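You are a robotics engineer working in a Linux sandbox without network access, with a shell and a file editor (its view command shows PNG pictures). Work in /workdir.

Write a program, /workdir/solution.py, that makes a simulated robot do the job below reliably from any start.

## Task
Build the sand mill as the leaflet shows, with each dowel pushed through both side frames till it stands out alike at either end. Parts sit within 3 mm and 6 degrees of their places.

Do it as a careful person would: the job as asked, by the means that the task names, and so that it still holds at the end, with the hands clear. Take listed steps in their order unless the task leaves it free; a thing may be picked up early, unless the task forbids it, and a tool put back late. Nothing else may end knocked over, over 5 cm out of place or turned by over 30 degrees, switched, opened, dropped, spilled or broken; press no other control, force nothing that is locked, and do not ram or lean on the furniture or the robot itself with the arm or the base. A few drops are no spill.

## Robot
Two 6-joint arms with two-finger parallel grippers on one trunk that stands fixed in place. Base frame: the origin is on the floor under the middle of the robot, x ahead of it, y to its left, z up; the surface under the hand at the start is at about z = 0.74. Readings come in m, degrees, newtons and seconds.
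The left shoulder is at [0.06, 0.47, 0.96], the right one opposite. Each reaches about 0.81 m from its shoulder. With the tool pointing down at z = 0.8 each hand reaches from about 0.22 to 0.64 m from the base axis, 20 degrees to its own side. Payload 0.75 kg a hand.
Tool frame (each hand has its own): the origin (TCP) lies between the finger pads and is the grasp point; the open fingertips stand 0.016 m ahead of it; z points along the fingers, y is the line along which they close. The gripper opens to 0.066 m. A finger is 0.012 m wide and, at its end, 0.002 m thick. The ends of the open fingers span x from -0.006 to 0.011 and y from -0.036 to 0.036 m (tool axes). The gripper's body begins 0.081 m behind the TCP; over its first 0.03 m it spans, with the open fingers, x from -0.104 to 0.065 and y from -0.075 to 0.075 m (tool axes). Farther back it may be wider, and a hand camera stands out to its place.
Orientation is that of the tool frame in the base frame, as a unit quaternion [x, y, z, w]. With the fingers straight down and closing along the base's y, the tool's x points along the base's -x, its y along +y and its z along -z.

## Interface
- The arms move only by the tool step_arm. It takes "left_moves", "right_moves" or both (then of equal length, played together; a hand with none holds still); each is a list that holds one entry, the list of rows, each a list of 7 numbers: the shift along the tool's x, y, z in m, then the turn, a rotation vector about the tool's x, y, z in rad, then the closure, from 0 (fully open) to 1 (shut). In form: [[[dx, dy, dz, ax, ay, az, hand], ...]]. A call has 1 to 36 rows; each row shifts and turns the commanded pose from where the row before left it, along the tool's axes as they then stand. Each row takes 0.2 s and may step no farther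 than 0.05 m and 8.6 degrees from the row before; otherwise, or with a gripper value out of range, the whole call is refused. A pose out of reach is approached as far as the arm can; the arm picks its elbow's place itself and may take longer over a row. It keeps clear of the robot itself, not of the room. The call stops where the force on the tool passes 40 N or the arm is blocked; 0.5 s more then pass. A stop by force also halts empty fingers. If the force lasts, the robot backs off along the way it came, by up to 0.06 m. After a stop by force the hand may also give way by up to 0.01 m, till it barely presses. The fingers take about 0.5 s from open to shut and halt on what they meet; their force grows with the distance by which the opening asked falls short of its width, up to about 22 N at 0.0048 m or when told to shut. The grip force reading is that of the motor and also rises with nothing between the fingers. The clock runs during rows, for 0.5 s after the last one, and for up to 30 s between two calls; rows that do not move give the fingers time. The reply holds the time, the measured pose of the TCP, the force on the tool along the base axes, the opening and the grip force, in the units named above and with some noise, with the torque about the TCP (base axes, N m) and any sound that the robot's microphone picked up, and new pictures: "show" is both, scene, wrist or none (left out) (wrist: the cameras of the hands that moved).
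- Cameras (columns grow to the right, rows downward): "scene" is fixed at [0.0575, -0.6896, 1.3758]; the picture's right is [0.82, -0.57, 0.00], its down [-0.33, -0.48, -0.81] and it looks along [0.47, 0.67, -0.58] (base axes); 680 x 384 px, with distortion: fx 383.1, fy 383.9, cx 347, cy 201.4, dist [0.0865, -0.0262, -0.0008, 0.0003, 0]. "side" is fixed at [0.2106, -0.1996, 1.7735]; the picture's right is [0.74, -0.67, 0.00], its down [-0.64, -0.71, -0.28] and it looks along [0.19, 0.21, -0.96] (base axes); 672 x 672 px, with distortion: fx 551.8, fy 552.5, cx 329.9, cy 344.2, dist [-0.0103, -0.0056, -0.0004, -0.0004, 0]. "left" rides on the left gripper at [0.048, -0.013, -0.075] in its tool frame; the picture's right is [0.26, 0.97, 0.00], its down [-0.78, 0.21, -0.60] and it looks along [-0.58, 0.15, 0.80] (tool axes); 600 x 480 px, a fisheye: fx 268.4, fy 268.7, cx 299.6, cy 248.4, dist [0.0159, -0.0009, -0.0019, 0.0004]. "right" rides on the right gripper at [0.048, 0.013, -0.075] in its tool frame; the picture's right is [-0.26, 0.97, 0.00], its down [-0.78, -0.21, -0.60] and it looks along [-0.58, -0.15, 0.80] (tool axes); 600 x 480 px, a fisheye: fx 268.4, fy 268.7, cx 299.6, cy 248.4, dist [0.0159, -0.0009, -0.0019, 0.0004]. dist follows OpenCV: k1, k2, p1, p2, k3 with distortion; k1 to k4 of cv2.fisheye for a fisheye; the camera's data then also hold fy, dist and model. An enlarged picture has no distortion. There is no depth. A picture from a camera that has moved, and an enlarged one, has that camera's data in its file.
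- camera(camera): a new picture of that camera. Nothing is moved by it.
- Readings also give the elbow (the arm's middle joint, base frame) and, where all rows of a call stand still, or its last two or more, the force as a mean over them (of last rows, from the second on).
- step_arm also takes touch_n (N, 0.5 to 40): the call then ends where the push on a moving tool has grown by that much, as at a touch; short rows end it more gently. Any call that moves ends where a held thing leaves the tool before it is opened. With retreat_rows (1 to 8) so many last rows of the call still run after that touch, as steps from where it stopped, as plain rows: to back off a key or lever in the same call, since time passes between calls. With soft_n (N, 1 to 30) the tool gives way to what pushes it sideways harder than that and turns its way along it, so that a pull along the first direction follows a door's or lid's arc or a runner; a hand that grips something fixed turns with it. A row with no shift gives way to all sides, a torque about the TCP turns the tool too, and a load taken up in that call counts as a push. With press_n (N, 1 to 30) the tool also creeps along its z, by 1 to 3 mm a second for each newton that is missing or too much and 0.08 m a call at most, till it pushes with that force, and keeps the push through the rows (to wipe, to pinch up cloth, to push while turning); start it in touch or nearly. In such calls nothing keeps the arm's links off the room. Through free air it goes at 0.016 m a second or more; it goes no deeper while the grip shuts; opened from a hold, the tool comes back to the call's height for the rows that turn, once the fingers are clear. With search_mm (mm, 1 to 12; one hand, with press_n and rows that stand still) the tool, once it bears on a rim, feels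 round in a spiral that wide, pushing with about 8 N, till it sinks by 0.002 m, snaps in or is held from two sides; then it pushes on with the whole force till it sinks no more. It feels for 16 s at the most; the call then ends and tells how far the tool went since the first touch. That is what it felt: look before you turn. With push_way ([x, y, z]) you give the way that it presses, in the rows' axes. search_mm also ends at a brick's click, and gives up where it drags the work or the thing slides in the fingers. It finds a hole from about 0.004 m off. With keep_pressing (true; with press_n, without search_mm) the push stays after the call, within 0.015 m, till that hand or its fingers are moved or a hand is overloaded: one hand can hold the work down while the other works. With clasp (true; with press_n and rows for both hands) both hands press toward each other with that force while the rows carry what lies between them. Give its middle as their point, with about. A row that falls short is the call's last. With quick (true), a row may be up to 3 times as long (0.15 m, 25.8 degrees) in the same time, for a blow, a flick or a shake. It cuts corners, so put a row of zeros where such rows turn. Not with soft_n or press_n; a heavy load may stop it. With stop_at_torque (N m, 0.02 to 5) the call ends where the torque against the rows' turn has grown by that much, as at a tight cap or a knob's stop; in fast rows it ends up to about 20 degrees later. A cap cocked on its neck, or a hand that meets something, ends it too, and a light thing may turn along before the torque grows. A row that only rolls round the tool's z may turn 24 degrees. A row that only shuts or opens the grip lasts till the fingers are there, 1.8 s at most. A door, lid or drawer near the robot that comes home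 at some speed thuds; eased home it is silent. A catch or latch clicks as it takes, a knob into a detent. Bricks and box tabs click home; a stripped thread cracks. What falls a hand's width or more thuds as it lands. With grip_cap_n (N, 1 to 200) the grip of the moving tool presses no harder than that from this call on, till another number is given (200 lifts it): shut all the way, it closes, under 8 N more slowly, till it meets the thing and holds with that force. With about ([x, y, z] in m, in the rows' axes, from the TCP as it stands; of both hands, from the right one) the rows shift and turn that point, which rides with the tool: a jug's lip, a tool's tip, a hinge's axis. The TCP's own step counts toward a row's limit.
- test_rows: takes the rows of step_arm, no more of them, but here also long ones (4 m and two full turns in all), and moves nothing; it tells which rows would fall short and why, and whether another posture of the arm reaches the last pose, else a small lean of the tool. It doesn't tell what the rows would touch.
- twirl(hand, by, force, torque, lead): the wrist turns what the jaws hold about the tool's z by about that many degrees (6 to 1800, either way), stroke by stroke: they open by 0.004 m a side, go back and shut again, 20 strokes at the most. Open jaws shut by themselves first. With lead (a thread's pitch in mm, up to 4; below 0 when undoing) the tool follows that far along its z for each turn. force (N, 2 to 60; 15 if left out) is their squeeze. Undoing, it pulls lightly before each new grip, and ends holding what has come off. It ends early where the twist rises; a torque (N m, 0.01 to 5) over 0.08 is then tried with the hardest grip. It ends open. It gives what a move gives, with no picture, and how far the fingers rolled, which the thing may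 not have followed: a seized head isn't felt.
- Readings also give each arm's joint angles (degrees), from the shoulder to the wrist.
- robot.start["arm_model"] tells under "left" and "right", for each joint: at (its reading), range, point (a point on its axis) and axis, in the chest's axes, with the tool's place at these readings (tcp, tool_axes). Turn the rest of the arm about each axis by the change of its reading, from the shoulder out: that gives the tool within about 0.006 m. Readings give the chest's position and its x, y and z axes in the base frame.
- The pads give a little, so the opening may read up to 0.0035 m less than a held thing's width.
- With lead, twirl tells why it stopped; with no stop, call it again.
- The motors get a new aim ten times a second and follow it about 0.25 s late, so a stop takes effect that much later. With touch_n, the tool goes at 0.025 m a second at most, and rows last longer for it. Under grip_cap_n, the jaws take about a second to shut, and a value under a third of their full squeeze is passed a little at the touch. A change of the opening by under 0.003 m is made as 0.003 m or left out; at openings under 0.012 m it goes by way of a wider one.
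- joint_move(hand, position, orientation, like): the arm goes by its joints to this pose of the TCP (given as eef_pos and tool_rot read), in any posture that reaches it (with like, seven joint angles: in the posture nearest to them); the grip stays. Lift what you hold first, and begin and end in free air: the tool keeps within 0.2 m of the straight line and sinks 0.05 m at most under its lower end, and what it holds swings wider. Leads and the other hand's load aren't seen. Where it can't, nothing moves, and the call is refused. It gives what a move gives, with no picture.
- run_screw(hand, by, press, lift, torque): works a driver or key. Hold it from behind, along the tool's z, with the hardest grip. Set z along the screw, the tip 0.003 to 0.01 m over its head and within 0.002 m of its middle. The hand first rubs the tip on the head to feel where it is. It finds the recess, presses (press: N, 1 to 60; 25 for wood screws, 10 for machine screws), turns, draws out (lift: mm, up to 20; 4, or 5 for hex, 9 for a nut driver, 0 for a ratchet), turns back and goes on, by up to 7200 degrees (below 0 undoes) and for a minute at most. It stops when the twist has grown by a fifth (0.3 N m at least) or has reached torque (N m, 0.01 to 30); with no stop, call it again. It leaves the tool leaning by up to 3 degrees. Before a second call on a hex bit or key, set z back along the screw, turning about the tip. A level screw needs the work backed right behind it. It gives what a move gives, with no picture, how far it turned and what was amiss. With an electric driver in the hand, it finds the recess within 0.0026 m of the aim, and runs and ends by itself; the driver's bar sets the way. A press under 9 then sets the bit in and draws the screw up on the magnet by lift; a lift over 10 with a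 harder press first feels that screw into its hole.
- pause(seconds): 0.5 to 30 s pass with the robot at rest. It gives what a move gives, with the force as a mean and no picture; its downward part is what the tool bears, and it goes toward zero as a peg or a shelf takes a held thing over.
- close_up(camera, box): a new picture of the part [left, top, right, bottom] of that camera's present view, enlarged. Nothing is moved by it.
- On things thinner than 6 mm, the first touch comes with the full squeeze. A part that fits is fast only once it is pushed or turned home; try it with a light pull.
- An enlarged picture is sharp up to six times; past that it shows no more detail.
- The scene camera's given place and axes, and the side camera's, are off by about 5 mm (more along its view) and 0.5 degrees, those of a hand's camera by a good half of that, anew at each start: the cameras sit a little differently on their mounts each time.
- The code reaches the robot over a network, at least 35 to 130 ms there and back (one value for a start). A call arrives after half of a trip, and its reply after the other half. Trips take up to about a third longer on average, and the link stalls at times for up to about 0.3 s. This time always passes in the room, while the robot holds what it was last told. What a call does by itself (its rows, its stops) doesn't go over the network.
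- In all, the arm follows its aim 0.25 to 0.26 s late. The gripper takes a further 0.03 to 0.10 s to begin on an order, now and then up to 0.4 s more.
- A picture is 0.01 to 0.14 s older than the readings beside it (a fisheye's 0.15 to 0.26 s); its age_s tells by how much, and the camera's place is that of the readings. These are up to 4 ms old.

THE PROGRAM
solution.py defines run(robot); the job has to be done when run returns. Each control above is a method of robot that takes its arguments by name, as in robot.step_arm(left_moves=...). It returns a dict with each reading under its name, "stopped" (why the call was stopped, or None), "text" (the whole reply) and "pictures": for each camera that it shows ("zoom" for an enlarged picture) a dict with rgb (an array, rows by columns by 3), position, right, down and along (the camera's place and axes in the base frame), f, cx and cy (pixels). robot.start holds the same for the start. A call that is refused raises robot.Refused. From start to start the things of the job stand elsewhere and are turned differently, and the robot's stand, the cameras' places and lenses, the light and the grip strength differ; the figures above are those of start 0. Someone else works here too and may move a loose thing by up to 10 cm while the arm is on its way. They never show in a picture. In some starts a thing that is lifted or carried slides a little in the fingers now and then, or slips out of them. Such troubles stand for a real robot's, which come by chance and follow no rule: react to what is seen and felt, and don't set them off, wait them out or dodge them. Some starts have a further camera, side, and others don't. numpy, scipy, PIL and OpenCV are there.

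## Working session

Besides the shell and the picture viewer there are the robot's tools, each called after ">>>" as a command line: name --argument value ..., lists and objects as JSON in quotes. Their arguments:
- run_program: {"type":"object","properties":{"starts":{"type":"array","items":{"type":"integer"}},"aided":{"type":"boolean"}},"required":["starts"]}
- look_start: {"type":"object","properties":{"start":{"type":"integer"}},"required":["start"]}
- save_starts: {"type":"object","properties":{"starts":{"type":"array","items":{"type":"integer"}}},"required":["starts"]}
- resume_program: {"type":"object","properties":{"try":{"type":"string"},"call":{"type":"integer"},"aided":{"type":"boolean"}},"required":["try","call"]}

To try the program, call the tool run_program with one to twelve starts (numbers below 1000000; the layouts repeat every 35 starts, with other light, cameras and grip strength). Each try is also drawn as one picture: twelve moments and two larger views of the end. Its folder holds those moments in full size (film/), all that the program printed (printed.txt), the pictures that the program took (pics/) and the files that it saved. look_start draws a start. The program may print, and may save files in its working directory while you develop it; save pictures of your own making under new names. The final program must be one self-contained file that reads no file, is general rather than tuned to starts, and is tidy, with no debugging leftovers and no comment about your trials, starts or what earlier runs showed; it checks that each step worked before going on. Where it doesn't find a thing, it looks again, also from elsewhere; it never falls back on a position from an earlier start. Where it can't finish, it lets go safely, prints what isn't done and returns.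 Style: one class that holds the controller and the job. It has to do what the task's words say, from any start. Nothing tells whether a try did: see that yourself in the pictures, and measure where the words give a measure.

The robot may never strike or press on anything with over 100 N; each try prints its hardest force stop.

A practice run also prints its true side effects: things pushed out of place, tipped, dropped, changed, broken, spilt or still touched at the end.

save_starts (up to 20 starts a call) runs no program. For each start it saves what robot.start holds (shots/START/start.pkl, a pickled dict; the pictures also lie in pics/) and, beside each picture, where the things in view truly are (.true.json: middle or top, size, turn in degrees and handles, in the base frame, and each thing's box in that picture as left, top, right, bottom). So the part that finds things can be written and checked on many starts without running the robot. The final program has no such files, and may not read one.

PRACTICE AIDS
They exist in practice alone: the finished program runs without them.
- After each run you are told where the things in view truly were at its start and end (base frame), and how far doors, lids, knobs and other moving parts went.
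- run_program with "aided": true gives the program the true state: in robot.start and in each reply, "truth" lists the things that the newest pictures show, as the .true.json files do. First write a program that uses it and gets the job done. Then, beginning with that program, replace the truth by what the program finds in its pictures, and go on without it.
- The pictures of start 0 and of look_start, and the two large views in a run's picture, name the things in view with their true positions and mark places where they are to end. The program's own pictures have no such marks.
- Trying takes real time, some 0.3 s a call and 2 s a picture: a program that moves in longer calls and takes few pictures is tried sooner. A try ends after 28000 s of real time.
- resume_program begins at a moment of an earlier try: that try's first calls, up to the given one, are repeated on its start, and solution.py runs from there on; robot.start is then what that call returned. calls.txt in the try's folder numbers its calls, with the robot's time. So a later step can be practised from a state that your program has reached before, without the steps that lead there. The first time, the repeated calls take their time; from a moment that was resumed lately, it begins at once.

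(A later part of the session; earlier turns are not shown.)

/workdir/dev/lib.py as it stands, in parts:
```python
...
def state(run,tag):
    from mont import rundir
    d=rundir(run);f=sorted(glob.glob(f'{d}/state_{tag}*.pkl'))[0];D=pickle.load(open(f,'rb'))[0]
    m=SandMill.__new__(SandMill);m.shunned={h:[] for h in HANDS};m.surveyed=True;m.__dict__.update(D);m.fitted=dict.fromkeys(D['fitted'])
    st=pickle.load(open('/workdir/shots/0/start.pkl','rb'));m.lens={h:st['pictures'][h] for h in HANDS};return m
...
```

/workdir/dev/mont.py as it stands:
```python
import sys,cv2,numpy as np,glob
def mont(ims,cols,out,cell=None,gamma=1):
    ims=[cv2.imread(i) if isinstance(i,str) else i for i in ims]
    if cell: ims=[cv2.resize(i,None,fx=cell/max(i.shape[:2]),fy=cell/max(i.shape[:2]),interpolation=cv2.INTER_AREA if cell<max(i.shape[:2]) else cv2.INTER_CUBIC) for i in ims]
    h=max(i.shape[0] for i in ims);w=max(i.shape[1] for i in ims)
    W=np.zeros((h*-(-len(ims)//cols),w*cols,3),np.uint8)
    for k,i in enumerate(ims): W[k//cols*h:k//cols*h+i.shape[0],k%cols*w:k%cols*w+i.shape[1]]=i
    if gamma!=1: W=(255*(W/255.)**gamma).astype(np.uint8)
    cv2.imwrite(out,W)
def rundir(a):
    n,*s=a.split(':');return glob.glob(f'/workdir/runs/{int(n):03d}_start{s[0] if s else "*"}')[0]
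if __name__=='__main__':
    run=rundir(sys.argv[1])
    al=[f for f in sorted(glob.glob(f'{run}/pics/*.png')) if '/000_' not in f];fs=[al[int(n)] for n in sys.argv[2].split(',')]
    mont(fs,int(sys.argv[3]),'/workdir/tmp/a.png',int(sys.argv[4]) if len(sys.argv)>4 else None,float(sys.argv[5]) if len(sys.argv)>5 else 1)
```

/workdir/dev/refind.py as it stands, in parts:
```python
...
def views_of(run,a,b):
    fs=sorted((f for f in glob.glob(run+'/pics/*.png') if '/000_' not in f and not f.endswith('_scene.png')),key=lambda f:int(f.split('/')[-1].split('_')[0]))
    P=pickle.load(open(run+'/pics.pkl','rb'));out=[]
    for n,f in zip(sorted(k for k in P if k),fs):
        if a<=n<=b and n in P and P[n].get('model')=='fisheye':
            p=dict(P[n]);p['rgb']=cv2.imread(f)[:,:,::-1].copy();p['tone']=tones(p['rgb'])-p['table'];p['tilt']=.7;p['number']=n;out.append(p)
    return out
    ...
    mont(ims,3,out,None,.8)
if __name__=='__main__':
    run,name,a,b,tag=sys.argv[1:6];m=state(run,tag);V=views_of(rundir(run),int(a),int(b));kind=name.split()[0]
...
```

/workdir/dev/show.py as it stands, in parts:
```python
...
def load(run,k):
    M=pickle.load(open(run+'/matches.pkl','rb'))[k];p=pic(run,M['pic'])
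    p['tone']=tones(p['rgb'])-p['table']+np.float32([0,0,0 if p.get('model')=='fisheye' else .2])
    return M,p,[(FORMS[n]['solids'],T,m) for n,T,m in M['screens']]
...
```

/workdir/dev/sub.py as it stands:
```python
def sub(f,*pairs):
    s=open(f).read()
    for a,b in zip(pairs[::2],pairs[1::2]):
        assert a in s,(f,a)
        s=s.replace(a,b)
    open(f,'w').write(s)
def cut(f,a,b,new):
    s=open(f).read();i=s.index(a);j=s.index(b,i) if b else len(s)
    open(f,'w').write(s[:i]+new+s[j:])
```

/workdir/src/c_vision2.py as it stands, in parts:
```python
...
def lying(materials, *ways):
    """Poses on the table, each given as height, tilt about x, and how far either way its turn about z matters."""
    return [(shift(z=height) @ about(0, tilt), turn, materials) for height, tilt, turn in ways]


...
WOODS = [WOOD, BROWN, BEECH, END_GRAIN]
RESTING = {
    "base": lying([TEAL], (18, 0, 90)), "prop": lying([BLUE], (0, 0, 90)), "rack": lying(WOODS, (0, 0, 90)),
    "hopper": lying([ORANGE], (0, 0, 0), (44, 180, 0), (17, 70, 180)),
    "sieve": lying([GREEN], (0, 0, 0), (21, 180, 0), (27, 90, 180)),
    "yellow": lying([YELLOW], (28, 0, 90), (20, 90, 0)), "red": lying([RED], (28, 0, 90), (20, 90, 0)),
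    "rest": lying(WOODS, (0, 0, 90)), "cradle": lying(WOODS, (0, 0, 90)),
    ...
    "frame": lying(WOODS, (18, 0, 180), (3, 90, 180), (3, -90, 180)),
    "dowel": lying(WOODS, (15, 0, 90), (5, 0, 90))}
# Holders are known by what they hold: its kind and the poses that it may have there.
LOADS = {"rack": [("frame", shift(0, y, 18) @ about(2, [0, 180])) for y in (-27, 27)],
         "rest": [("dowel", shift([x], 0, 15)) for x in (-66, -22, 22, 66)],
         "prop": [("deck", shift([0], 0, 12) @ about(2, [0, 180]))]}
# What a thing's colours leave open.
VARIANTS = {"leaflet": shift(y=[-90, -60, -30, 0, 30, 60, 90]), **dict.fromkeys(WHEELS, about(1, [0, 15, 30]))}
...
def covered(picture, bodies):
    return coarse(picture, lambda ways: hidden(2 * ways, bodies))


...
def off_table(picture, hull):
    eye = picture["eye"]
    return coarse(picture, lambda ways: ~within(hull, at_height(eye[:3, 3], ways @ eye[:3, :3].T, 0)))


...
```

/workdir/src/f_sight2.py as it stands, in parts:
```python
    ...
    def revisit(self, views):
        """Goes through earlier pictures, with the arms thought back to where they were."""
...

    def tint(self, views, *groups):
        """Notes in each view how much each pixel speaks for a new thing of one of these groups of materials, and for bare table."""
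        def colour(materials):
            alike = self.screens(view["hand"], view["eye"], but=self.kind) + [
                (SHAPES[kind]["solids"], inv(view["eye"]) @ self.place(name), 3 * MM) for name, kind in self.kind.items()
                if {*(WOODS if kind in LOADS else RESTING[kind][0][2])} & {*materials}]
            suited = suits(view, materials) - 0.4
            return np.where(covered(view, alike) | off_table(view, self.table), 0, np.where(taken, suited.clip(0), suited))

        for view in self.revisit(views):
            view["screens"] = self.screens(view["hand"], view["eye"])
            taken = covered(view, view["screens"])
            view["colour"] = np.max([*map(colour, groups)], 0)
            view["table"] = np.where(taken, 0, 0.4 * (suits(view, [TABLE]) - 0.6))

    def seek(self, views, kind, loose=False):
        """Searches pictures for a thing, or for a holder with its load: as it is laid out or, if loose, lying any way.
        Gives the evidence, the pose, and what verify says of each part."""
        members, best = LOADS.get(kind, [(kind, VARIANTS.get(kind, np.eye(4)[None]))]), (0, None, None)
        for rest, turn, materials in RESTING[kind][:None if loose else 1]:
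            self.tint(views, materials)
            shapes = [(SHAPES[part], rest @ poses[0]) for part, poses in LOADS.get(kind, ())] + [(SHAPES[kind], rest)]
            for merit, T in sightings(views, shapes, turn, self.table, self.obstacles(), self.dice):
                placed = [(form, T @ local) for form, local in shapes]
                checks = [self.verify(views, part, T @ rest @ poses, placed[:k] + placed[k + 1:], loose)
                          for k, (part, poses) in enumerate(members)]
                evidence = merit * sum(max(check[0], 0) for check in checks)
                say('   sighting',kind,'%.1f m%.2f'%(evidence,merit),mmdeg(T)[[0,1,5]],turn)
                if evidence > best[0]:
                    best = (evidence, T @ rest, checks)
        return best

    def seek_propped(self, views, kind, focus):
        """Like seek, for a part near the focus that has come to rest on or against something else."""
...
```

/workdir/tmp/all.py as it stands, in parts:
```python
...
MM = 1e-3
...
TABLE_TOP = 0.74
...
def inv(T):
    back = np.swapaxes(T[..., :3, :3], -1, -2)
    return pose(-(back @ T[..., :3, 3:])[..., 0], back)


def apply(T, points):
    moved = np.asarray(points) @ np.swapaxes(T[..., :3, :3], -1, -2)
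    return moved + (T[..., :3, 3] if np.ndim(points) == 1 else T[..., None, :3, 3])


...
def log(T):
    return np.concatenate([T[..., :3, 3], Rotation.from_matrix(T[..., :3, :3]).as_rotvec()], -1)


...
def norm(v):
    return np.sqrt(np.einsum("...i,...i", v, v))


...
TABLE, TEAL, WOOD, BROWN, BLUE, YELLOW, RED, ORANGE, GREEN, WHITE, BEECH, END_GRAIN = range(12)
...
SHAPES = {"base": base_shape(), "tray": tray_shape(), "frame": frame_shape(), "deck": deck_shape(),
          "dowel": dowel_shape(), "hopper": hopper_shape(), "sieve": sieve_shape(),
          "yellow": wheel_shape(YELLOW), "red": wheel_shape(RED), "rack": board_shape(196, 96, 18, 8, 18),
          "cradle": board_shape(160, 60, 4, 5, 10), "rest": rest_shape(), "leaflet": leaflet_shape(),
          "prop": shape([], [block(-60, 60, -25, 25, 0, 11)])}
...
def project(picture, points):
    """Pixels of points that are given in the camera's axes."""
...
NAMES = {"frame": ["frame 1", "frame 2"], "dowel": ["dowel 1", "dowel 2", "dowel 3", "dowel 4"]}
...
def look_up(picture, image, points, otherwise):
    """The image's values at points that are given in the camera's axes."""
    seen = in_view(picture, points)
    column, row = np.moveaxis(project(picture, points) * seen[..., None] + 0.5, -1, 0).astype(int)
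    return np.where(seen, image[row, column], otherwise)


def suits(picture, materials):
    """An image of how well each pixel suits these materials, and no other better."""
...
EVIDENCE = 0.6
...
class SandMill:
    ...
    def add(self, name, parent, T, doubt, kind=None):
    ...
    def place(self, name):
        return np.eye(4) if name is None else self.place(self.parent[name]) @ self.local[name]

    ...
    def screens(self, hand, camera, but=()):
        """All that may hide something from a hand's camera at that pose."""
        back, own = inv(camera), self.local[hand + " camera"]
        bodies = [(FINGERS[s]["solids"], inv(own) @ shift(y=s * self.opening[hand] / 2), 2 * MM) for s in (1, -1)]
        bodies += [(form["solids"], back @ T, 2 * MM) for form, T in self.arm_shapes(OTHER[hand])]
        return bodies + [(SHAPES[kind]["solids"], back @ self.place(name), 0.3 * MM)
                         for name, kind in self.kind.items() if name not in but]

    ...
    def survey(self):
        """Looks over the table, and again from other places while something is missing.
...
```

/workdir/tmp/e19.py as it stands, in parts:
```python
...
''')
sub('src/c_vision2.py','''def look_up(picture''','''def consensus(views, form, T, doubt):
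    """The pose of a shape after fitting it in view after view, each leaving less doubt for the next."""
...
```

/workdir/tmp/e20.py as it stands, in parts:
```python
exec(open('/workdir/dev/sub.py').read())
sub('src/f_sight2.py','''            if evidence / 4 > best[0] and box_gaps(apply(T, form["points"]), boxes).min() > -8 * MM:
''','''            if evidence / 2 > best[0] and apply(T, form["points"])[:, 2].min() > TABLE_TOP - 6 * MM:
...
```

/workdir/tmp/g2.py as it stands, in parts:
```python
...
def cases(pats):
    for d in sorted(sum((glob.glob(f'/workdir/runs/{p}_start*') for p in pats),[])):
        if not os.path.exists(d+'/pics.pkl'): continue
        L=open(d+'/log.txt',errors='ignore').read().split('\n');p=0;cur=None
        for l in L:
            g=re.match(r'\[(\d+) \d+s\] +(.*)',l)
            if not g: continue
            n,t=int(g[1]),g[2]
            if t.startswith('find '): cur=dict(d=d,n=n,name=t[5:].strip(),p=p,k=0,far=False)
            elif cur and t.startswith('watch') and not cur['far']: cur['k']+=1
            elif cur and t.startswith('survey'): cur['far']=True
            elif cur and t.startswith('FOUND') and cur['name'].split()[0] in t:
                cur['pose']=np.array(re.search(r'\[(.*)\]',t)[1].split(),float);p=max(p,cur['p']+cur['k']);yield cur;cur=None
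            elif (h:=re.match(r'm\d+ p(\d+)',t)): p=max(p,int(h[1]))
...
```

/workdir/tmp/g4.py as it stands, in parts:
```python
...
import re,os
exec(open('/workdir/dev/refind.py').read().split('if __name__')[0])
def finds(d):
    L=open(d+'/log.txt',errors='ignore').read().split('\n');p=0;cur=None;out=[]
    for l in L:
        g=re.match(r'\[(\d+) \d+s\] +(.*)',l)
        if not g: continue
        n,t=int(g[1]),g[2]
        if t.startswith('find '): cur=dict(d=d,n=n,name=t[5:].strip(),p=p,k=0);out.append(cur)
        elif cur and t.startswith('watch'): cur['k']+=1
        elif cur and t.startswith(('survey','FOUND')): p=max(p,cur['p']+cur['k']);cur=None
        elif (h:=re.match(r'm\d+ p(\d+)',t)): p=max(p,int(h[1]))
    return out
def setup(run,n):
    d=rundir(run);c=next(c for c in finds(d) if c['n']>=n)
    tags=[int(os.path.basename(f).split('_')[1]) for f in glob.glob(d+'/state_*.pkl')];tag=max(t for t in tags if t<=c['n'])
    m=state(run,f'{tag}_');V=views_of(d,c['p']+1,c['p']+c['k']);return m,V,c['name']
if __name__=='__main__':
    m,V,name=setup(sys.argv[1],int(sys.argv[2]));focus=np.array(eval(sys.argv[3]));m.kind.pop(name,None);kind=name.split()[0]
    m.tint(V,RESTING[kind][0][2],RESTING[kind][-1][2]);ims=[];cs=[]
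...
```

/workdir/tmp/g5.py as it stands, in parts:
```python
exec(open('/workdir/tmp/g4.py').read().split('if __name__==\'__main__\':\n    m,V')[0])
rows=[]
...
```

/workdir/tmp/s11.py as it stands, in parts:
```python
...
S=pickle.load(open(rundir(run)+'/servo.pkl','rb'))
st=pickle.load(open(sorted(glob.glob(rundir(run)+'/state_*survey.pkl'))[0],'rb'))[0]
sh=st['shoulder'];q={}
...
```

View /workdir/tmp/a.png

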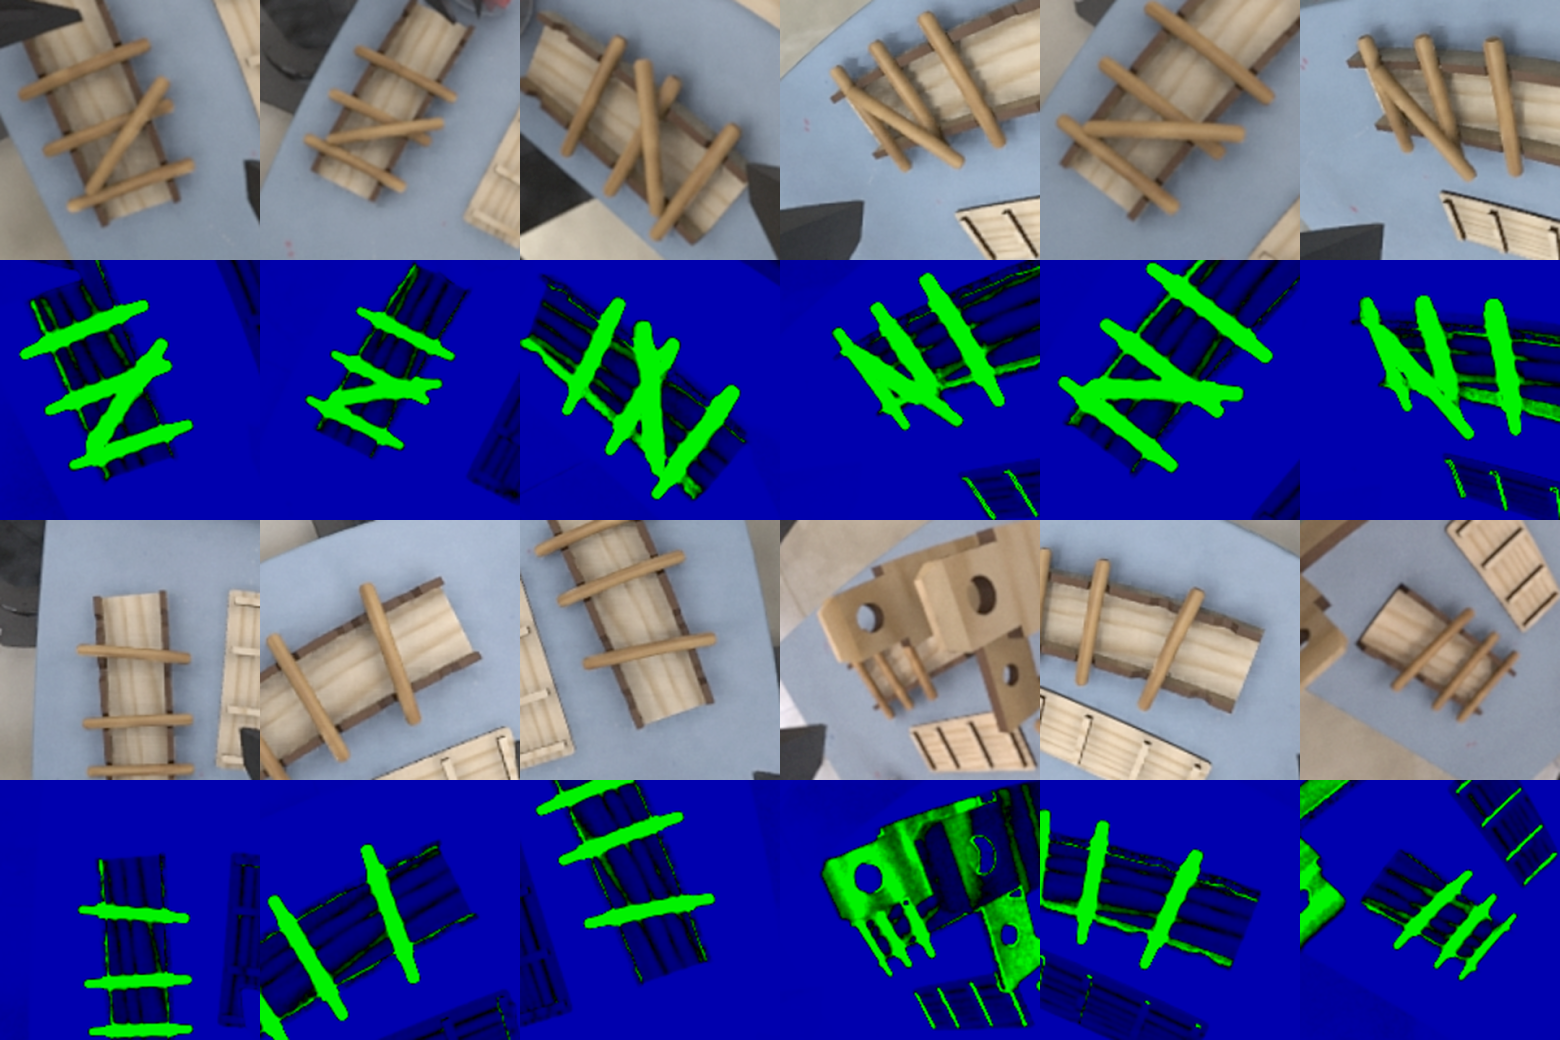

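```bash
cd /workdir && grep -n "^EVIDENCE" src/*.py; cat > tmp/g6.py <<'E'
exec(open('/workdir/dev/refind.py').read().split("if __name__")[0])
say=lambda *a:None
import os
for d in sorted(sum((glob.glob(f'/workdir/runs/{p}_start*') for p in sys.argv[1:]),[])):
    if not os.path.exists(d+'/pics.pkl'): continue
    run=d.split('/')[-1].replace('_start',':')
    tags=sorted(int(os.path.basename(f).split('_')[1]) for f in glob.glob(d+'/state_*survey.pkl'))
    m=state(run,f'{tags[0]}_');V=views_of(d,1,8);out=[];board=[]
    for v in V:
        P=np.vstack([apply(m.place(n),np.outer(np.linspace(-.04,.04,20),Y)) for n in NAMES['dowel']])
        c=look_up(v,suits(v,[BEECH]),apply(inv(v['eye']),P),np.nan)
        B=apply(m.place('rest'),np.array([[x,y,4] for x in(-44,0,44) for y in np.linspace(-15,15,7)])*MM)
        if np.isfinite(c).mean()>.9 and norm(v['eye'][:3,3]-P.mean(0))<.45: out.append(np.nanmean(c));board.append(np.nanmean(look_up(v,suits(v,[BEECH]),apply(inv(v['eye']),B),np.nan)))
    print(run,np.round(out,2),np.round(board,2),flush=True)
E
export OMP_NUM_THREADS=1 OPENBLAS_NUM_THREADS=1; (python3 tmp/g6.py 066 067 068 069 > tmp/o1.txt 2>&1 &) ; python3 tmp/g6.py 070 073 074 064 065 2>&1 | tail -50; sleep 20; cat tmp/o1.txt
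```

```text
src/e_core.py:9:EVIDENCE = 0.6
Traceback (most recent call last):
  File "/workdir/tmp/g6.py", line 8, in <module>
    m=state(run,f'{tags[0]}_');V=views_of(d,1,8);out=[];board=[]
                   ~~~~^^^
IndexError: list index out of range
Traceback (most recent call last):
  File "/workdir/tmp/g6.py", line 8, in <module>
    m=state(run,f'{tags[0]}_');V=views_of(d,1,8);out=[];board=[]
                   ~~~~^^^
IndexError: list index out of range
```

```bash
cd /workdir && for r in $(ls runs | cut -d_ -f1 | sort -u | tail -16); do echo -n "$r:$(ls runs/${r}_start*/state_*survey.pkl 2>/dev/null | wc -l)/$(ls runs/${r}_start*/pics.pkl 2>/dev/null | wc -l) "; done; sed -i "s/    m=state(run,f'{tags\[0\]}_')/    if not tags: continue\n    m=state(run,f'{tags[0]}_')/" tmp/g6.py; export OMP_NUM_THREADS=1 OPENBLAS_NUM_THREADS=1; (python3 tmp/g6.py 060 061 062 063 064 065 > tmp/o1.txt 2>&1 &) ; python3 tmp/g6.py 066 067 068 069 070 073 074 2>&1 | tail -70; sleep 10; cat tmp/o1.txt
```

```text
059:0/1 060:0/1 061:0/1 062:0/1 063:0/1 064:0/1 065:0/1 066:0/1 067:10/8 068:0/0 069:9/8 070:0/1 071:0/0 072:0/0 073:10/8 074:17/8 067:91 [0.14 0.72] [0.65 0.14]
067:92 [0.07 0.47] [0.09 0.12]
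067:93 [0.18 0.19] [0.49 1.  ]
067:94 [0.19 0.2  0.15] [0.93 0.99 1.  ]
067:95 [0.78 0.21] [0.28 0.9 ]
067:96 [0.13] [1.]
067:97 [0.36 0.89] [0.47 0.26]
067:98 [0.21 0.86] [1.   0.25]
069:100 [0.9  0.73] [0.21 0.18]
069:101 [0.52 0.19 0.5 ] [0.26 0.34 0.17]
069:102 [0.13 0.17] [0.26 0.21]
069:104 [0.22 0.92] [0.37 0.23]
069:105 [0.42 0.18] [0.28 0.9 ]
069:106 [0.12 0.88 0.14] [0.29 0.22 0.41]
069:107 [0.16] [0.19]
069:99 [0.86 0.87] [0.23 0.21]
073:1008 [0.18 0.84] [0.99 0.18]
073:1013 [0.11 0.14] [0.98 0.1 ]
073:1016 [0.11 0.67 0.12] [0.32 0.19 0.29]
073:1017 [0.16] [0.43]
073:1018 [0.4  0.38] [0.25 0.17]
073:1019 [0.49] [0.21]
073:1020 [0.91 0.85] [0.26 0.21]
073:1021 [0.94 0.22] [0.27 0.93]
074:1022 [0.19] [0.58]
074:1023 [0.35] [0.23]
074:1024 [0.9  0.15] [0.24 0.26]
074:1025 [0.62] [0.17]
074:1026 [0.66 0.78 0.67] [0.3  0.19 0.17]
074:1027 [0.27 0.12] [0.22 0.23]
074:1028 [0.23 0.19] [1.   0.28]
074:1029 [0.15 0.39] [0.29 0.39]
```

```bash
cd /workdir && cat > tmp/g6.py <<'E'
exec(open('/workdir/dev/refind.py').read().split("if __name__")[0])
import os
for d in sorted(sum((glob.glob(f'/workdir/runs/{p}_start*') for p in sys.argv[1:]),[])):
    if not os.path.exists(d+'/matches.pkl'): continue
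    M=[x for x in pickle.load(open(d+'/matches.pkl','rb')) if x['kind']=='dowel' and x['out'] and x['pose'][2,3]>.17]
    P=pickle.load(open(d+'/pics.pkl','rb'));out={'left':[],'right':[]};seen=set()
    for x in M:
        if x['pic'] in seen or P[x['pic']].get('model')!='fisheye' or (P[x['pic']]['eye']@x['pose'])[2,3]>.77 and x['pic']>8: continue
        seen.add(x['pic']);v,=views_of(d,x['pic'],x['pic'])
        out[v['hand']].append(np.nanmean(look_up(v,suits(v,[BEECH]),apply(x['pose'],np.outer(np.linspace(-.04,.04,20),Y)),np.nan)))
    print(d[-13:],*(np.round(o,2) for o in out.values()),flush=True)
E
export OMP_NUM_THREADS=1 OPENBLAS_NUM_THREADS=1; (python3 tmp/g6.py 067 069 > tmp/o1.txt 2>&1 &) ; python3 tmp/g6.py 073 074 2>&1 | tail -70; sleep 10; cat tmp/o1.txt
```

```text
073_start1008 [1.] [1.]
073_start1013 [1.] [1. 1.]
073_start1016 [1. 1. 1.] [1. 1. 1.]
073_start1017 [1.] [1.]
073_start1018 [] [1. 1.]
073_start1019 [0.98] [1.]
073_start1020 [1. 1.] [1. 1.]
073_start1021 [1.] [1. 1.]
074_start1022 [1.] [1. 1.]
074_start1023 [1.] [1.   1.   1.   1.   0.99 1.   1.  ]
074_start1024 [1.] [1. 1. 1.]
074_start1025 [] [1. 1.]
074_start1026 [1.] [1.]
074_start1027 [1.] [1. 1.]
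/workdir/tmp/g6.py:10: RuntimeWarning: Mean of empty slice
  out[v['hand']].append(np.nanmean(look_up(v,suits(v,[BEECH]),apply(x['pose'],np.outer(np.linspace(-.04,.04,20),Y)),np.nan)))
074_start1028 [1.   1.   1.   1.   0.29 0.31 0.59 0.26 0.73 0.36] [ nan 1.   1.   0.68 0.34 0.3  0.27 0.17 0.28 0.53 0.49 0.35]
074_start1029 [1. 1. 1.] [1. 1. 1. 1.]
s/067_start91 [] [1. 1.]
s/067_start92 [] [1. 1.]
s/067_start93 [1.] [1. 1.]
s/067_start94 [1. 1. 1.] [1. 1. 1.]
s/067_start95 [1. 1.] [1. 1.]
s/067_start96 [] [1.]
s/067_start97 [1.] [1. 1.]
s/067_start98 [1.] [1.]
/069_start100 [1.] [1. 1. 1.]
/069_start101 [1.] [1. 1.]
/069_start102 [] [1.]
/069_start104 [1.] [1. 1. 1.]
/069_start105 [1.   0.73] [1. 1.]
/069_start106 [1. 1. 1.] [1. 1. 1.]
/069_start107 [1.] [1.]
s/069_start99 [1. 1. 1. 1.] [1. 1. 1.]
```

```bash
cd /workdir && cp -r src src_bak_0515 && cat > tmp/e21.py <<'E'
exec(open('/workdir/dev/sub.py').read())
sub('src/c_vision2.py','''"dowel": lying(WOODS, (15, 0, 90), (5, 0, 90))}''','''"dowel": lying([BEECH], (15, 0, 90), (5, 0, 90), (22, 0, 90))}''')
sub('src/f_sight2.py','''                if {*(WOODS if kind in LOADS else RESTING[kind][0][2])} & {*materials}]''','''                if {*([WOOD] if kind in (*LOADS, "cradle") else RESTING[kind][0][2])} & {*materials}]''')
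E
python3 tmp/e21.py && cat > tmp/g7.py <<'E'
exec(open('/workdir/tmp/g2.py').read().split("if __name__=='__main__':\n  part")[0])
exec(open('/workdir/tmp/g4.py').read().split("if __name__=='__main__':\n    m,V")[0].split('[0])\n',1)[1])
part,of=int(sys.argv[1]),int(sys.argv[2]);i=0
for d in sorted(sum((glob.glob(f'/workdir/runs/{p}_start*') for p in sys.argv[3:]),[])):
    if not os.path.exists(d+'/pics.pkl'): continue
    run=d.split('/')[-1].replace('_start',':');L=open(d+'/log.txt',errors='ignore').read().split('\n')
    for c in finds(d):
        if not c['name'].startswith('dowel'): continue
        i+=1
        if i%of!=part: continue
        try: m,V,name=setup(run,c['n'])
        except Exception as e: print(run,c['n'],'skip',e);continue
        if name not in m.kind or not V: continue
        was=next((l.split(']',1)[1].strip() for l in L if 'FOUND dowel' in l and int(l[1:].split()[0])>=c['n']),None)
        focus=np.r_[m.place(name)[:2,3],TABLE_TOP];m.kind.pop(name);t=time.time();res=[]
        for k in (2,4,6):
            if k<=len(V):
                e,T,ch=m.seek(V[:k],'dowel',True);res.append(round(float(e),1))
                if e>=2*EVIDENCE: break
        if e<2*EVIDENCE and len(V)>2: e,T,ch=m.seek_propped(V,'dowel',focus);res.append(('P',round(float(e),1)))
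        if T is not None:
            f=max(ch[0][2],key=support);T=V[[x is f for x in ch[0][2]].index(True)]['eye']@f['pose'] if f else T
        print(run,c['n'],len(V),res,T is not None and (np.round(T[:3,3]/MM),np.round(T[:3,1],2)),'| was',was,'%.0fs'%(time.time()-t),flush=True)
E
export OMP_NUM_THREADS=1 OPENBLAS_NUM_THREADS=1; (python3 tmp/g7.py 0 2 067 069 073 074 > tmp/o1.txt 2>&1 &) ; timeout 500 python3 tmp/g7.py 1 2 067 069 073 074 2>&1 | tail -70; sleep 30; cat tmp/o1.txt
```

```text
067:92 757 2 [3.2] (array([ 348., -269.,  755.]), array([-0.88,  0.48, -0.03])) | was FOUND dowel 1 [ 352.5 -270.9  748.9   -1.2   -0.7   60.2] 6.6 2s
067:97 861 2 [3.0] (array([ 234., -242.,  759.]), array([0.9 , 0.43, 0.03])) | was FOUND dowel 1 [ 234.5 -240.3  752.4    9.5   -6.2  -66.7] 7.5 2s
069:105 642 2 [3.3] (array([538., 187., 766.]), array([0.44, 0.89, 0.12])) | was FOUND dowel 3 [551.6 181.5 746.9  -3.9   1.6 -32.3] 4.8 2s
073:1019 308 2 [3.3] (array([442.,  58., 747.]), array([-0.98,  0.21, -0.06])) | was FOUND dowel 4 [442.2  58.4 747.2  -3.7  -2.9  78.1] 6.5 2s
074:1023 264 2 [4.3] (array([ 383., -151.,  744.]), array([1.  , 0.09, 0.01])) | was FOUND dowel 4 [ 383.5 -151.2  743.5    0.     0.   -84.7] 7.0 2s
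074:1023 579 6 [2.4] (array([ 346., -252.,  757.]), array([-0.99,  0.14, -0.09])) | was FOUND dowel 1 [ 365.6 -260.   770.3   -0.6    2.   -87. ] 2.8 2s
074:1023 1044 2 [3.0] (array([ 344., -260.,  759.]), array([1.  , 0.  , 0.03])) | was FOUND dowel 1 [ 344.1 -260.1  759.7    1.1   -1.   -90.2] 6.1 2s
074:1028 325 2 [4.2] (array([416., -94., 748.]), array([-0.56,  0.82, -0.05])) | was FOUND dowel 4 [416.6 -94.  750.3  -2.1  -0.7  34.2] 7.6 2s
074:1028 1036 6 [1.0, 2.8] (array([ 624., -146.,  757.]), array([0.45, 0.89, 0.02])) | was FOUND dowel 1 [333.4 -74.7 754.9  -7.6  -0.2   2.9] 1.9 4s
074:1028 1191 6 [0.2, 0.1, 0.2, ('P', 1.2)] (array([ 444., -100.,  786.]), array([-0.02,  0.91,  0.42])) | was FOUND dowel 1 [330.3 314.4 744.8  -1.3   1.  -60.6] 2.4 10s
074:1028 1299 6 [0.4, 0.6, 0.8, ('P', 0.0)] False | was FOUND dowel 1 [362.7 326.9 743.5   0.   -0.  -20.6] 1.5 13s
074:1028 1406 4 [0.4, 0.4, ('P', 1.2)] (array([358., 332., 767.]), array([ 0.38,  0.92, -0.07])) | was FOUND dowel 1 [383.5 385.  762.4   7.3  -1.4 -18.7] 3.3 8s
067:97 260 2 [5.0] (array([445., 141., 743.]), array([0.52, 0.85, 0.  ])) | was FOUND dowel 4 [444.5 141.  743.6  -0.2  -0.6 -31.4] 8.3 2s
069:104 454 2 [3.3] (array([473., -44., 745.]), array([0.12, 0.99, 0.01])) | was FOUND dowel 2 [473.6 -43.7 743.9   0.5  -0.   -7.1] 7.1 2s
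069:107 1192 6 [0.4, 1.3] (array([230., -31., 768.]), array([0.09, 1.  , 0.03])) | was None 4s
074:1022 643 2 [4.2] (array([ 339., -193.,  752.]), array([-0.8 ,  0.6 , -0.04])) | was FOUND dowel 2 [ 340.5 -192.7  747.5   -4.1   -2.7   52.5] 7.4 2s
074:1023 525 6 [3.9] (array([ 345., -259.,  759.]), array([ 1., -0.,  0.])) | was FOUND dowel 1 [ 359.2 -361.2  752.5    0.6   -0.    98.5] 4.8 2s
074:1023 871 2 [3.0] (array([ 395., -311.,  764.]), array([-1.  , -0.08, -0.01])) | was FOUND dowel 2 [ 398.8 -312.   753.5   -3.6    3.3  -86.3] 6.3 2s
074:1025 652 2 [3.1] (array([ 364., -359.,  749.]), array([-0.98,  0.18, -0.02])) | was FOUND dowel 2 [ 363.5 -358.4  749.6   -2.    -1.7   79.8] 5.8 2s
074:1028 624 2 [2.8] (array([ 431., -120.,  748.]), array([0.06, 1.  , 0.03])) | was FOUND dowel 3 [ 429.9 -120.8  744.7    1.4   -0.2   -3.5] 6.0 2s
074:1028 1107 6 [0.2, 0.8, 3.4] (array([ 635., -113.,  756.]), array([ 0.48,  0.88, -0.08])) | was FOUND dowel 1 [ 385.7 -158.5  754.8    8.5    0.5    6.5] 2.5 7s
074:1028 1247 6 [0.5, 0.5, 0.7, ('P', 0.0)] False | was FOUND dowel 1 [355.9 329.  777.9  -2.6   0.5 -21.2] 2.3 13s
074:1028 1353 6 [0.0, 0.0, 0.6, ('P', 0.2)] (array([365., 331., 750.]), array([0.35, 0.93, 0.01])) | was FOUND dowel 1 [358.9 327.8 745.8   2.8  -0.3 -14.6] 2.0 14s
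074:1029 330 6 [3.1] (array([ 327., -265.,  764.]), array([0.82, 0.57, 0.  ])) | was FOUND dowel 1 [ 318.2 -211.5  754.6    0.7   -0.8  -93.1] 6.2 2s
```

```bash
cd /workdir && cat > tmp/g8.py <<'E'
exec(open('/workdir/tmp/g4.py').read().split('if __name__==\'__main__\':\n    m,V')[0])
rows=[]
for run,n,focus in(('074:1028',1036,[0.63,-0.13,0.75]),('074:1028',1107,[0.63,-0.13,0.75]),('069:107',1192,[0.23,-0.031,0.768])):
    m,V,name=setup(run,n);print(name,len(V));focus=np.array(focus);ims=[];cs=[]
    for v in V:
        c=project(v,apply(inv(v['eye']),focus));x,y=np.clip(c-80,0,[440,320]).astype(int);crop=lambda im:cv2.resize(im[y:y+160,x:x+160],None,fx=2,fy=2,interpolation=cv2.INTER_CUBIC)
        ims.append(crop(v['rgb'][:,:,::-1].copy()))
    rows+=(ims*6)[:6]
mont(rows,6,'/workdir/tmp/a.png',260,.8)
E
export OMP_NUM_THREADS=1 OPENBLAS_NUM_THREADS=1; python3 tmp/g8.py; grep -n "SETBACK\|find \|survey_anew" runs/069_start107/log.txt | cut -c1-150; tail -3 runs/069_start107/printed.txt; ls runs/074_start1028
```

```text
dowel 1 6
dowel 1 6
dowel 3 6
1520:[631 966s] SETBACK ('the arm stopped in row 10 (right hand): the held thing left the tool; the commanded pose is now the measured one',) ['assemb
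2229:[975 1445s] SETBACK ("the dowel 3 doesn't go through",) ['g', 'g', 'recover', 'g', 'settle', 'g', 'resume', 'g', 'push_home'] 
2580:[1115 1639s] SETBACK ("the dowel 3 doesn't go home",) ['g', 'g', 'recover', 'g', 'settle', 'g', 'resume', 'g', 'push_home'] 
2728:[1191 1735s] SETBACK ("the dowel 3 isn't where it was", 'dowel 3') ['g', 'g', 'recover', 'g', 'settle', 'g', 'resume', 'g', 'grip'] 
2732:[1192 1737s] find dowel 3
2808:[1214 1791s] find base
2824:[1226 1816s] survey_anew base
Setback: the dowel 3 doesn't go home
Setback: the dowel 3 isn't where it was
DONE ['tray', 'frame 1', 'frame 2', 'dowel 4', 'yellow', 'dowel 3', 'red', 'deck', 'dowel 2', 'dowel 1', 'hopper', 'sieve'] t 2584.4 calls 1827 cpu 197.713838985
calls.txt
film
film.png
log.txt
matches.pkl
pics
pics.pkl
printed.txt
servo.pkl
solution.py
state_1018_pin.pkl
state_1031_pin.pkl
state_1088_survey.pkl
state_1103_recover.pkl
state_1106_pin.pkl
state_1145_survey.pkl
state_1160_recover.pkl
state_1178_pin.pkl
state_1225_survey.pkl
state_1243_recover.pkl
state_1246_pin.pkl
state_1279_survey.pkl
state_1295_recover.pkl
state_1298_pin.pkl
state_129_seat.pkl
state_1334_survey.pkl
state_1349_recover.pkl
state_1352_pin.pkl
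state_1387_survey.pkl
state_1402_recover.pkl
state_1405_pin.pkl
state_1431_recover.pkl
state_1434_pin.pkl
state_143_seat.pkl
state_161_recover.pkl
state_20_survey.pkl
state_212_seat.pkl
state_226_axle.pkl
state_244_recover.pkl
state_322_axle.pkl
state_340_recover.pkl
state_44_place_base.pkl
state_507_axle.pkl
state_527_axle.pkl
state_555_recover.pkl
state_621_axle.pkl
state_640_recover.pkl
state_831_axle.pkl
state_85_seat.pkl
state_891_seat.pkl
```

View /workdir/tmp/a.png

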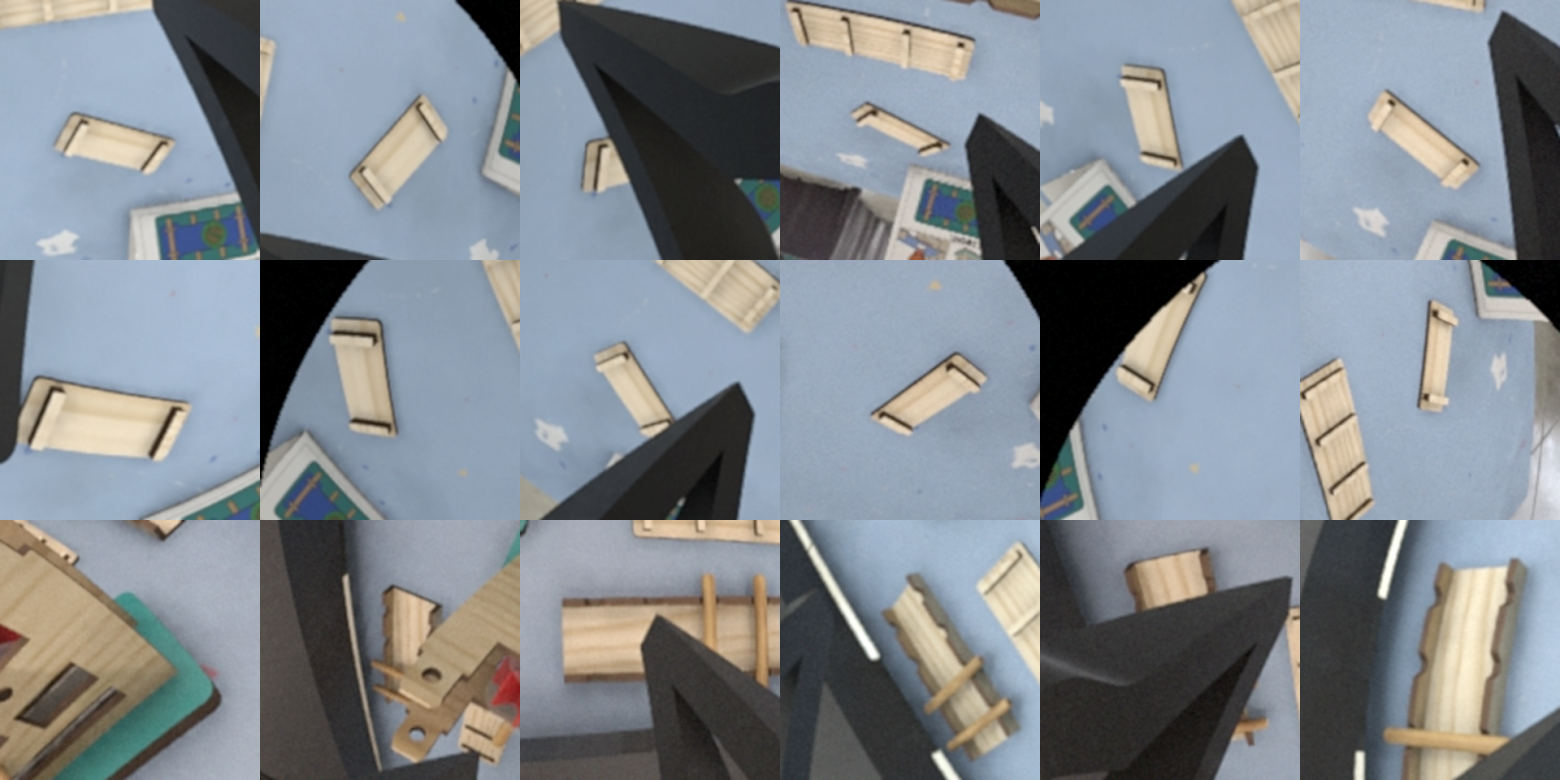

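```bash
cd /workdir && cat > tmp/e22.py <<'E'
exec(open('/workdir/dev/sub.py').read())
cut('src/f_sight2.py','    def tint(self','    def seek(self','''    def tint(self, views, *groups):
        """Notes in each view how much each pixel speaks for a new thing of one of these groups of materials,
        and for bare table. Known things of that colour tell nothing, and all but the low holders may hide it."""
        def colour(materials):
            alike = self.screens(view["hand"], view["eye"], but=self.kind) + [
                (SHAPES[kind]["solids"], inv(view["eye"]) @ self.place(name), 3 * MM) for name, kind in self.kind.items()
                if {*([WOOD] if kind in HOLDERS else RESTING[kind][0][2])} & {*materials}]
            suited = suits(view, materials) - 0.4
            return np.where(covered(view, alike) | off_table(view, self.table), 0, np.where(hiding, suited.clip(0), suited))

        for view in self.revisit(views):
            view["screens"] = self.screens(view["hand"], view["eye"])
            hiding = covered(view, self.screens(view["hand"], view["eye"], but=HOLDERS))
            view["colour"] = np.max([*map(colour, groups)], 0)
            view["table"] = np.where(covered(view, view["screens"]), 0, 0.4 * (suits(view, [TABLE]) - 0.6))

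''')
sub('src/c_vision2.py','''# What a thing's colours leave open.''','''HOLDERS = (*LOADS, "cradle")
# What a thing's colours leave open.''')
E
python3 tmp/e22.py; sed -n '/def tint/,/def seek(/p' src/f_sight2.py | tail -8; export OMP_NUM_THREADS=1 OPENBLAS_NUM_THREADS=1; (python3 tmp/g7.py 0 2 067 069 073 074 > tmp/o1.txt 2>&1 &) ; timeout 500 python3 tmp/g7.py 1 2 067 069 073 074 2>&1 | tail -70; sleep 30; cat tmp/o1.txt
```

```text
        for view in self.revisit(views):
            view["screens"] = self.screens(view["hand"], view["eye"])
            hiding = covered(view, self.screens(view["hand"], view["eye"], but=HOLDERS))
            view["colour"] = np.max([*map(colour, groups)], 0)
            view["table"] = np.where(covered(view, view["screens"]), 0, 0.4 * (suits(view, [TABLE]) - 0.6))

    def seek(self, views, kind, loose=False):
067:92 757 2 [3.2] (array([ 348., -268.,  752.]), array([-0.89,  0.46,  0.04])) | was FOUND dowel 1 [ 352.5 -270.9  748.9   -1.2   -0.7   60.2] 6.6 2s
067:97 861 2 [3.0] (array([ 234., -242.,  759.]), array([0.9 , 0.43, 0.03])) | was FOUND dowel 1 [ 234.5 -240.3  752.4    9.5   -6.2  -66.7] 7.5 2s
069:105 642 2 [3.5] (array([538., 187., 766.]), array([0.44, 0.89, 0.11])) | was FOUND dowel 3 [551.6 181.5 746.9  -3.9   1.6 -32.3] 4.8 2s
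073:1019 308 2 [3.3] (array([442.,  58., 747.]), array([-0.98,  0.21, -0.06])) | was FOUND dowel 4 [442.2  58.4 747.2  -3.7  -2.9  78.1] 6.5 2s
074:1023 264 2 [4.3] (array([ 383., -151.,  744.]), array([1.  , 0.09, 0.01])) | was FOUND dowel 4 [ 383.5 -151.2  743.5    0.     0.   -84.7] 7.0 2s
074:1023 579 6 [2.0] (array([ 345., -255.,  757.]), array([-1., -0.,  0.])) | was FOUND dowel 1 [ 365.6 -260.   770.3   -0.6    2.   -87. ] 2.8 2s
074:1023 1044 2 [2.9] (array([ 344., -260.,  759.]), array([-1.  , -0.  , -0.03])) | was FOUND dowel 1 [ 344.1 -260.1  759.7    1.1   -1.   -90.2] 6.1 2s
074:1028 325 2 [4.1] (array([416., -94., 748.]), array([-0.56,  0.82, -0.05])) | was FOUND dowel 4 [416.6 -94.  750.3  -2.1  -0.7  34.2] 7.6 2s
074:1028 1036 6 [0.0, 0.0, 0.0, ('P', 0.0)] False | was FOUND dowel 1 [333.4 -74.7 754.9  -7.6  -0.2   2.9] 1.9 14s
074:1028 1191 6 [0.0, 0.1, 0.2, ('P', 1.1)] (array([440., -76., 796.]), array([ 0.03, -0.91, -0.41])) | was FOUND dowel 1 [330.3 314.4 744.8  -1.3   1.  -60.6] 2.4 11s
074:1028 1299 6 [0.0, 0.0, 0.0, ('P', 0.0)] False | was FOUND dowel 1 [362.7 326.9 743.5   0.   -0.  -20.6] 1.5 13s
074:1028 1406 4 [0.4, 0.4, ('P', 1.3)] (array([366., 340., 761.]), array([-0.36, -0.93,  0.03])) | was FOUND dowel 1 [383.5 385.  762.4   7.3  -1.4 -18.7] 3.3 8s
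067:97 260 2 [5.0] (array([445., 141., 743.]), array([0.52, 0.85, 0.  ])) | was FOUND dowel 4 [444.5 141.  743.6  -0.2  -0.6 -31.4] 8.3 2s
069:104 454 2 [3.5] (array([472., -44., 746.]), array([0.13, 0.99, 0.  ])) | was FOUND dowel 2 [473.6 -43.7 743.9   0.5  -0.   -7.1] 7.1 2s
069:107 1192 6 [0.5, 0.6, 2.3] (array([213., -37., 749.]), array([0.07, 1.  , 0.01])) | was None 8s
074:1022 643 2 [4.1] (array([ 340., -193.,  752.]), array([-0.8 ,  0.6 , -0.04])) | was FOUND dowel 2 [ 340.5 -192.7  747.5   -4.1   -2.7   52.5] 7.4 1s
074:1023 525 6 [3.9] (array([ 345., -259.,  759.]), array([ 1., -0.,  0.])) | was FOUND dowel 1 [ 359.2 -361.2  752.5    0.6   -0.    98.5] 4.8 2s
074:1023 871 2 [2.5] (array([ 398., -312.,  753.]), array([-1.  , -0.07,  0.  ])) | was FOUND dowel 2 [ 398.8 -312.   753.5   -3.6    3.3  -86.3] 6.3 1s
074:1025 652 2 [3.2] (array([ 364., -359.,  749.]), array([-0.98,  0.18, -0.02])) | was FOUND dowel 2 [ 363.5 -358.4  749.6   -2.    -1.7   79.8] 5.8 2s
074:1028 624 2 [2.9] (array([ 431., -120.,  747.]), array([0.06, 1.  , 0.03])) | was FOUND dowel 3 [ 429.9 -120.8  744.7    1.4   -0.2   -3.5] 6.0 2s
074:1028 1107 6 [0.2, 0.0, 0.0, ('P', 0.0)] False | was FOUND dowel 1 [ 385.7 -158.5  754.8    8.5    0.5    6.5] 2.5 14s
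074:1028 1247 6 [0.0, 0.0, 0.0, ('P', 0.0)] False | was FOUND dowel 1 [355.9 329.  777.9  -2.6   0.5 -21.2] 2.3 13s
074:1028 1353 6 [0.0, 0.0, 0.0, ('P', 1.1)] (array([369., 342., 745.]), array([ 0.38,  0.92, -0.07])) | was FOUND dowel 1 [358.9 327.8 745.8   2.8  -0.3 -14.6] 2.0 12s
074:1029 330 6 [3.1] (array([ 327., -265.,  764.]), array([0.82, 0.57, 0.  ])) | was FOUND dowel 1 [ 318.2 -211.5  754.6    0.7   -0.8  -93.1] 6.2 1s
```

```bash
cd /workdir && sed -i "s/'| was',was,'%.0fs'%(time.time()-t)/T is not None and [f and (round(float(f['share']),2),round(float(f['weakest']),2),f['count']) for f in ch[0][2]]/" tmp/g7.py; export OMP_NUM_THREADS=1 OPENBLAS_NUM_THREADS=1; (python3 tmp/g7.py 0 2 067 069 073 074 > tmp/o1.txt 2>&1 &) ; timeout 500 python3 tmp/g7.py 1 2 067 069 073 074 2>&1 | sed 's/array//g'; sleep 10; cat tmp/o1.txt | sed 's/array//g'
```

```text
067:92 757 2 [3.2] (([ 348., -268.,  752.]), ([-0.89,  0.46,  0.04])) [(0.81, 0.74, 112), (0.74, 0.64, 114)]
067:97 861 2 [3.0] (([ 234., -242.,  759.]), ([0.9 , 0.43, 0.03])) [(0.87, 0.83, 81), (0.9, 0.83, 113)]
069:105 642 2 [3.5] (([538., 187., 766.]), ([0.44, 0.89, 0.11])) [(0.91, 0.87, 113), (0.89, 0.81, 47)]
073:1019 308 2 [3.3] (([442.,  58., 747.]), ([-0.98,  0.21, -0.06])) [(0.76, 0.67, 46), (0.88, 0.66, 111)]
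074:1023 264 2 [4.3] (([ 383., -151.,  744.]), ([1.  , 0.09, 0.01])) [(0.83, 0.83, 115), (0.83, 0.82, 113)]
074:1023 579 6 [2.0] (([ 345., -255.,  757.]), ([-1., -0.,  0.])) [(0.83, 0.8, 46), (0.87, 0.76, 44)]
074:1023 1044 2 [2.9] (([ 344., -260.,  759.]), ([-1.  , -0.  , -0.03])) [(0.9, 0.88, 74), (0.85, 0.8, 49)]
074:1028 325 2 [4.1] (([416., -94., 748.]), ([-0.56,  0.82, -0.05])) [(0.84, 0.68, 115), (0.88, 0.74, 114)]
074:1028 1036 6 [0.0, 0.0, 0.0, ('P', 0.0)] False False
074:1028 1191 6 [0.0, 0.1, 0.2, ('P', 1.1)] (([440., -76., 796.]), ([ 0.03, -0.91, -0.41])) [(0.9, 0.86, 32), None, None, None, None, None]
074:1028 1299 6 [0.0, 0.0, 0.0, ('P', 0.0)] False False
074:1028 1406 4 [0.4, 0.4, ('P', 1.3)] (([366., 340., 761.]), ([-0.36, -0.93,  0.03])) [(0.58, 0.55, 114), (0.59, 0.56, 112), (0.57, 0.53, 114), (0.49, 0.33, 94)]
067:97 260 2 [5.0] (([445., 141., 743.]), ([0.52, 0.85, 0.  ])) [(0.9, 0.9, 113), (0.87, 0.83, 119)]
069:104 454 2 [3.5] (([472., -44., 746.]), ([0.13, 0.99, 0.  ])) [(0.87, 0.83, 116), (0.82, 0.78, 78)]
069:107 1192 6 [0.5, 0.6, 2.3] (([213., -37., 749.]), ([0.07, 1.  , 0.01])) [None, (0.71, 0.62, 16), (0.67, 0.63, 34), (0.91, 0.89, 18), None, (0.83, 0.69, 104)]
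074:1022 643 2 [4.1] (([ 340., -193.,  752.]), ([-0.8 ,  0.6 , -0.04])) [(0.87, 0.73, 113), (0.83, 0.49, 106)]
074:1023 525 6 [3.9] (([ 345., -259.,  759.]), ([ 1., -0.,  0.])) [(0.83, 0.83, 113), (0.88, 0.87, 114)]
074:1023 871 2 [2.5] (([ 398., -312.,  753.]), ([-1.  , -0.07,  0.  ])) [(0.74, 0.7, 111), (0.81, 0.7, 109)]
074:1025 652 2 [3.2] (([ 364., -359.,  749.]), ([-0.98,  0.18, -0.02])) [(0.82, 0.78, 113), (0.77, 0.74, 90)]
074:1028 624 2 [2.9] (([ 431., -120.,  747.]), ([0.06, 1.  , 0.03])) [(0.89, 0.86, 113), (0.86, 0.81, 20)]
074:1028 1107 6 [0.2, 0.0, 0.0, ('P', 0.0)] False False
074:1028 1247 6 [0.0, 0.0, 0.0, ('P', 0.0)] False False
074:1028 1353 6 [0.0, 0.0, 0.0, ('P', 1.1)] (([369., 342., 745.]), ([ 0.38,  0.92, -0.07])) [(0.54, 0.48, 114), (0.55, 0.49, 112), (0.49, 0.43, 113), (0.49, 0.36, 87), (0.46, 0.43, 113), (0.68, 0.55, 126)]
074:1029 330 6 [3.1] (([ 327., -265.,  764.]), ([0.82, 0.57, 0.  ])) [(0.81, 0.65, 114), (0.87, 0.7, 112)]
```

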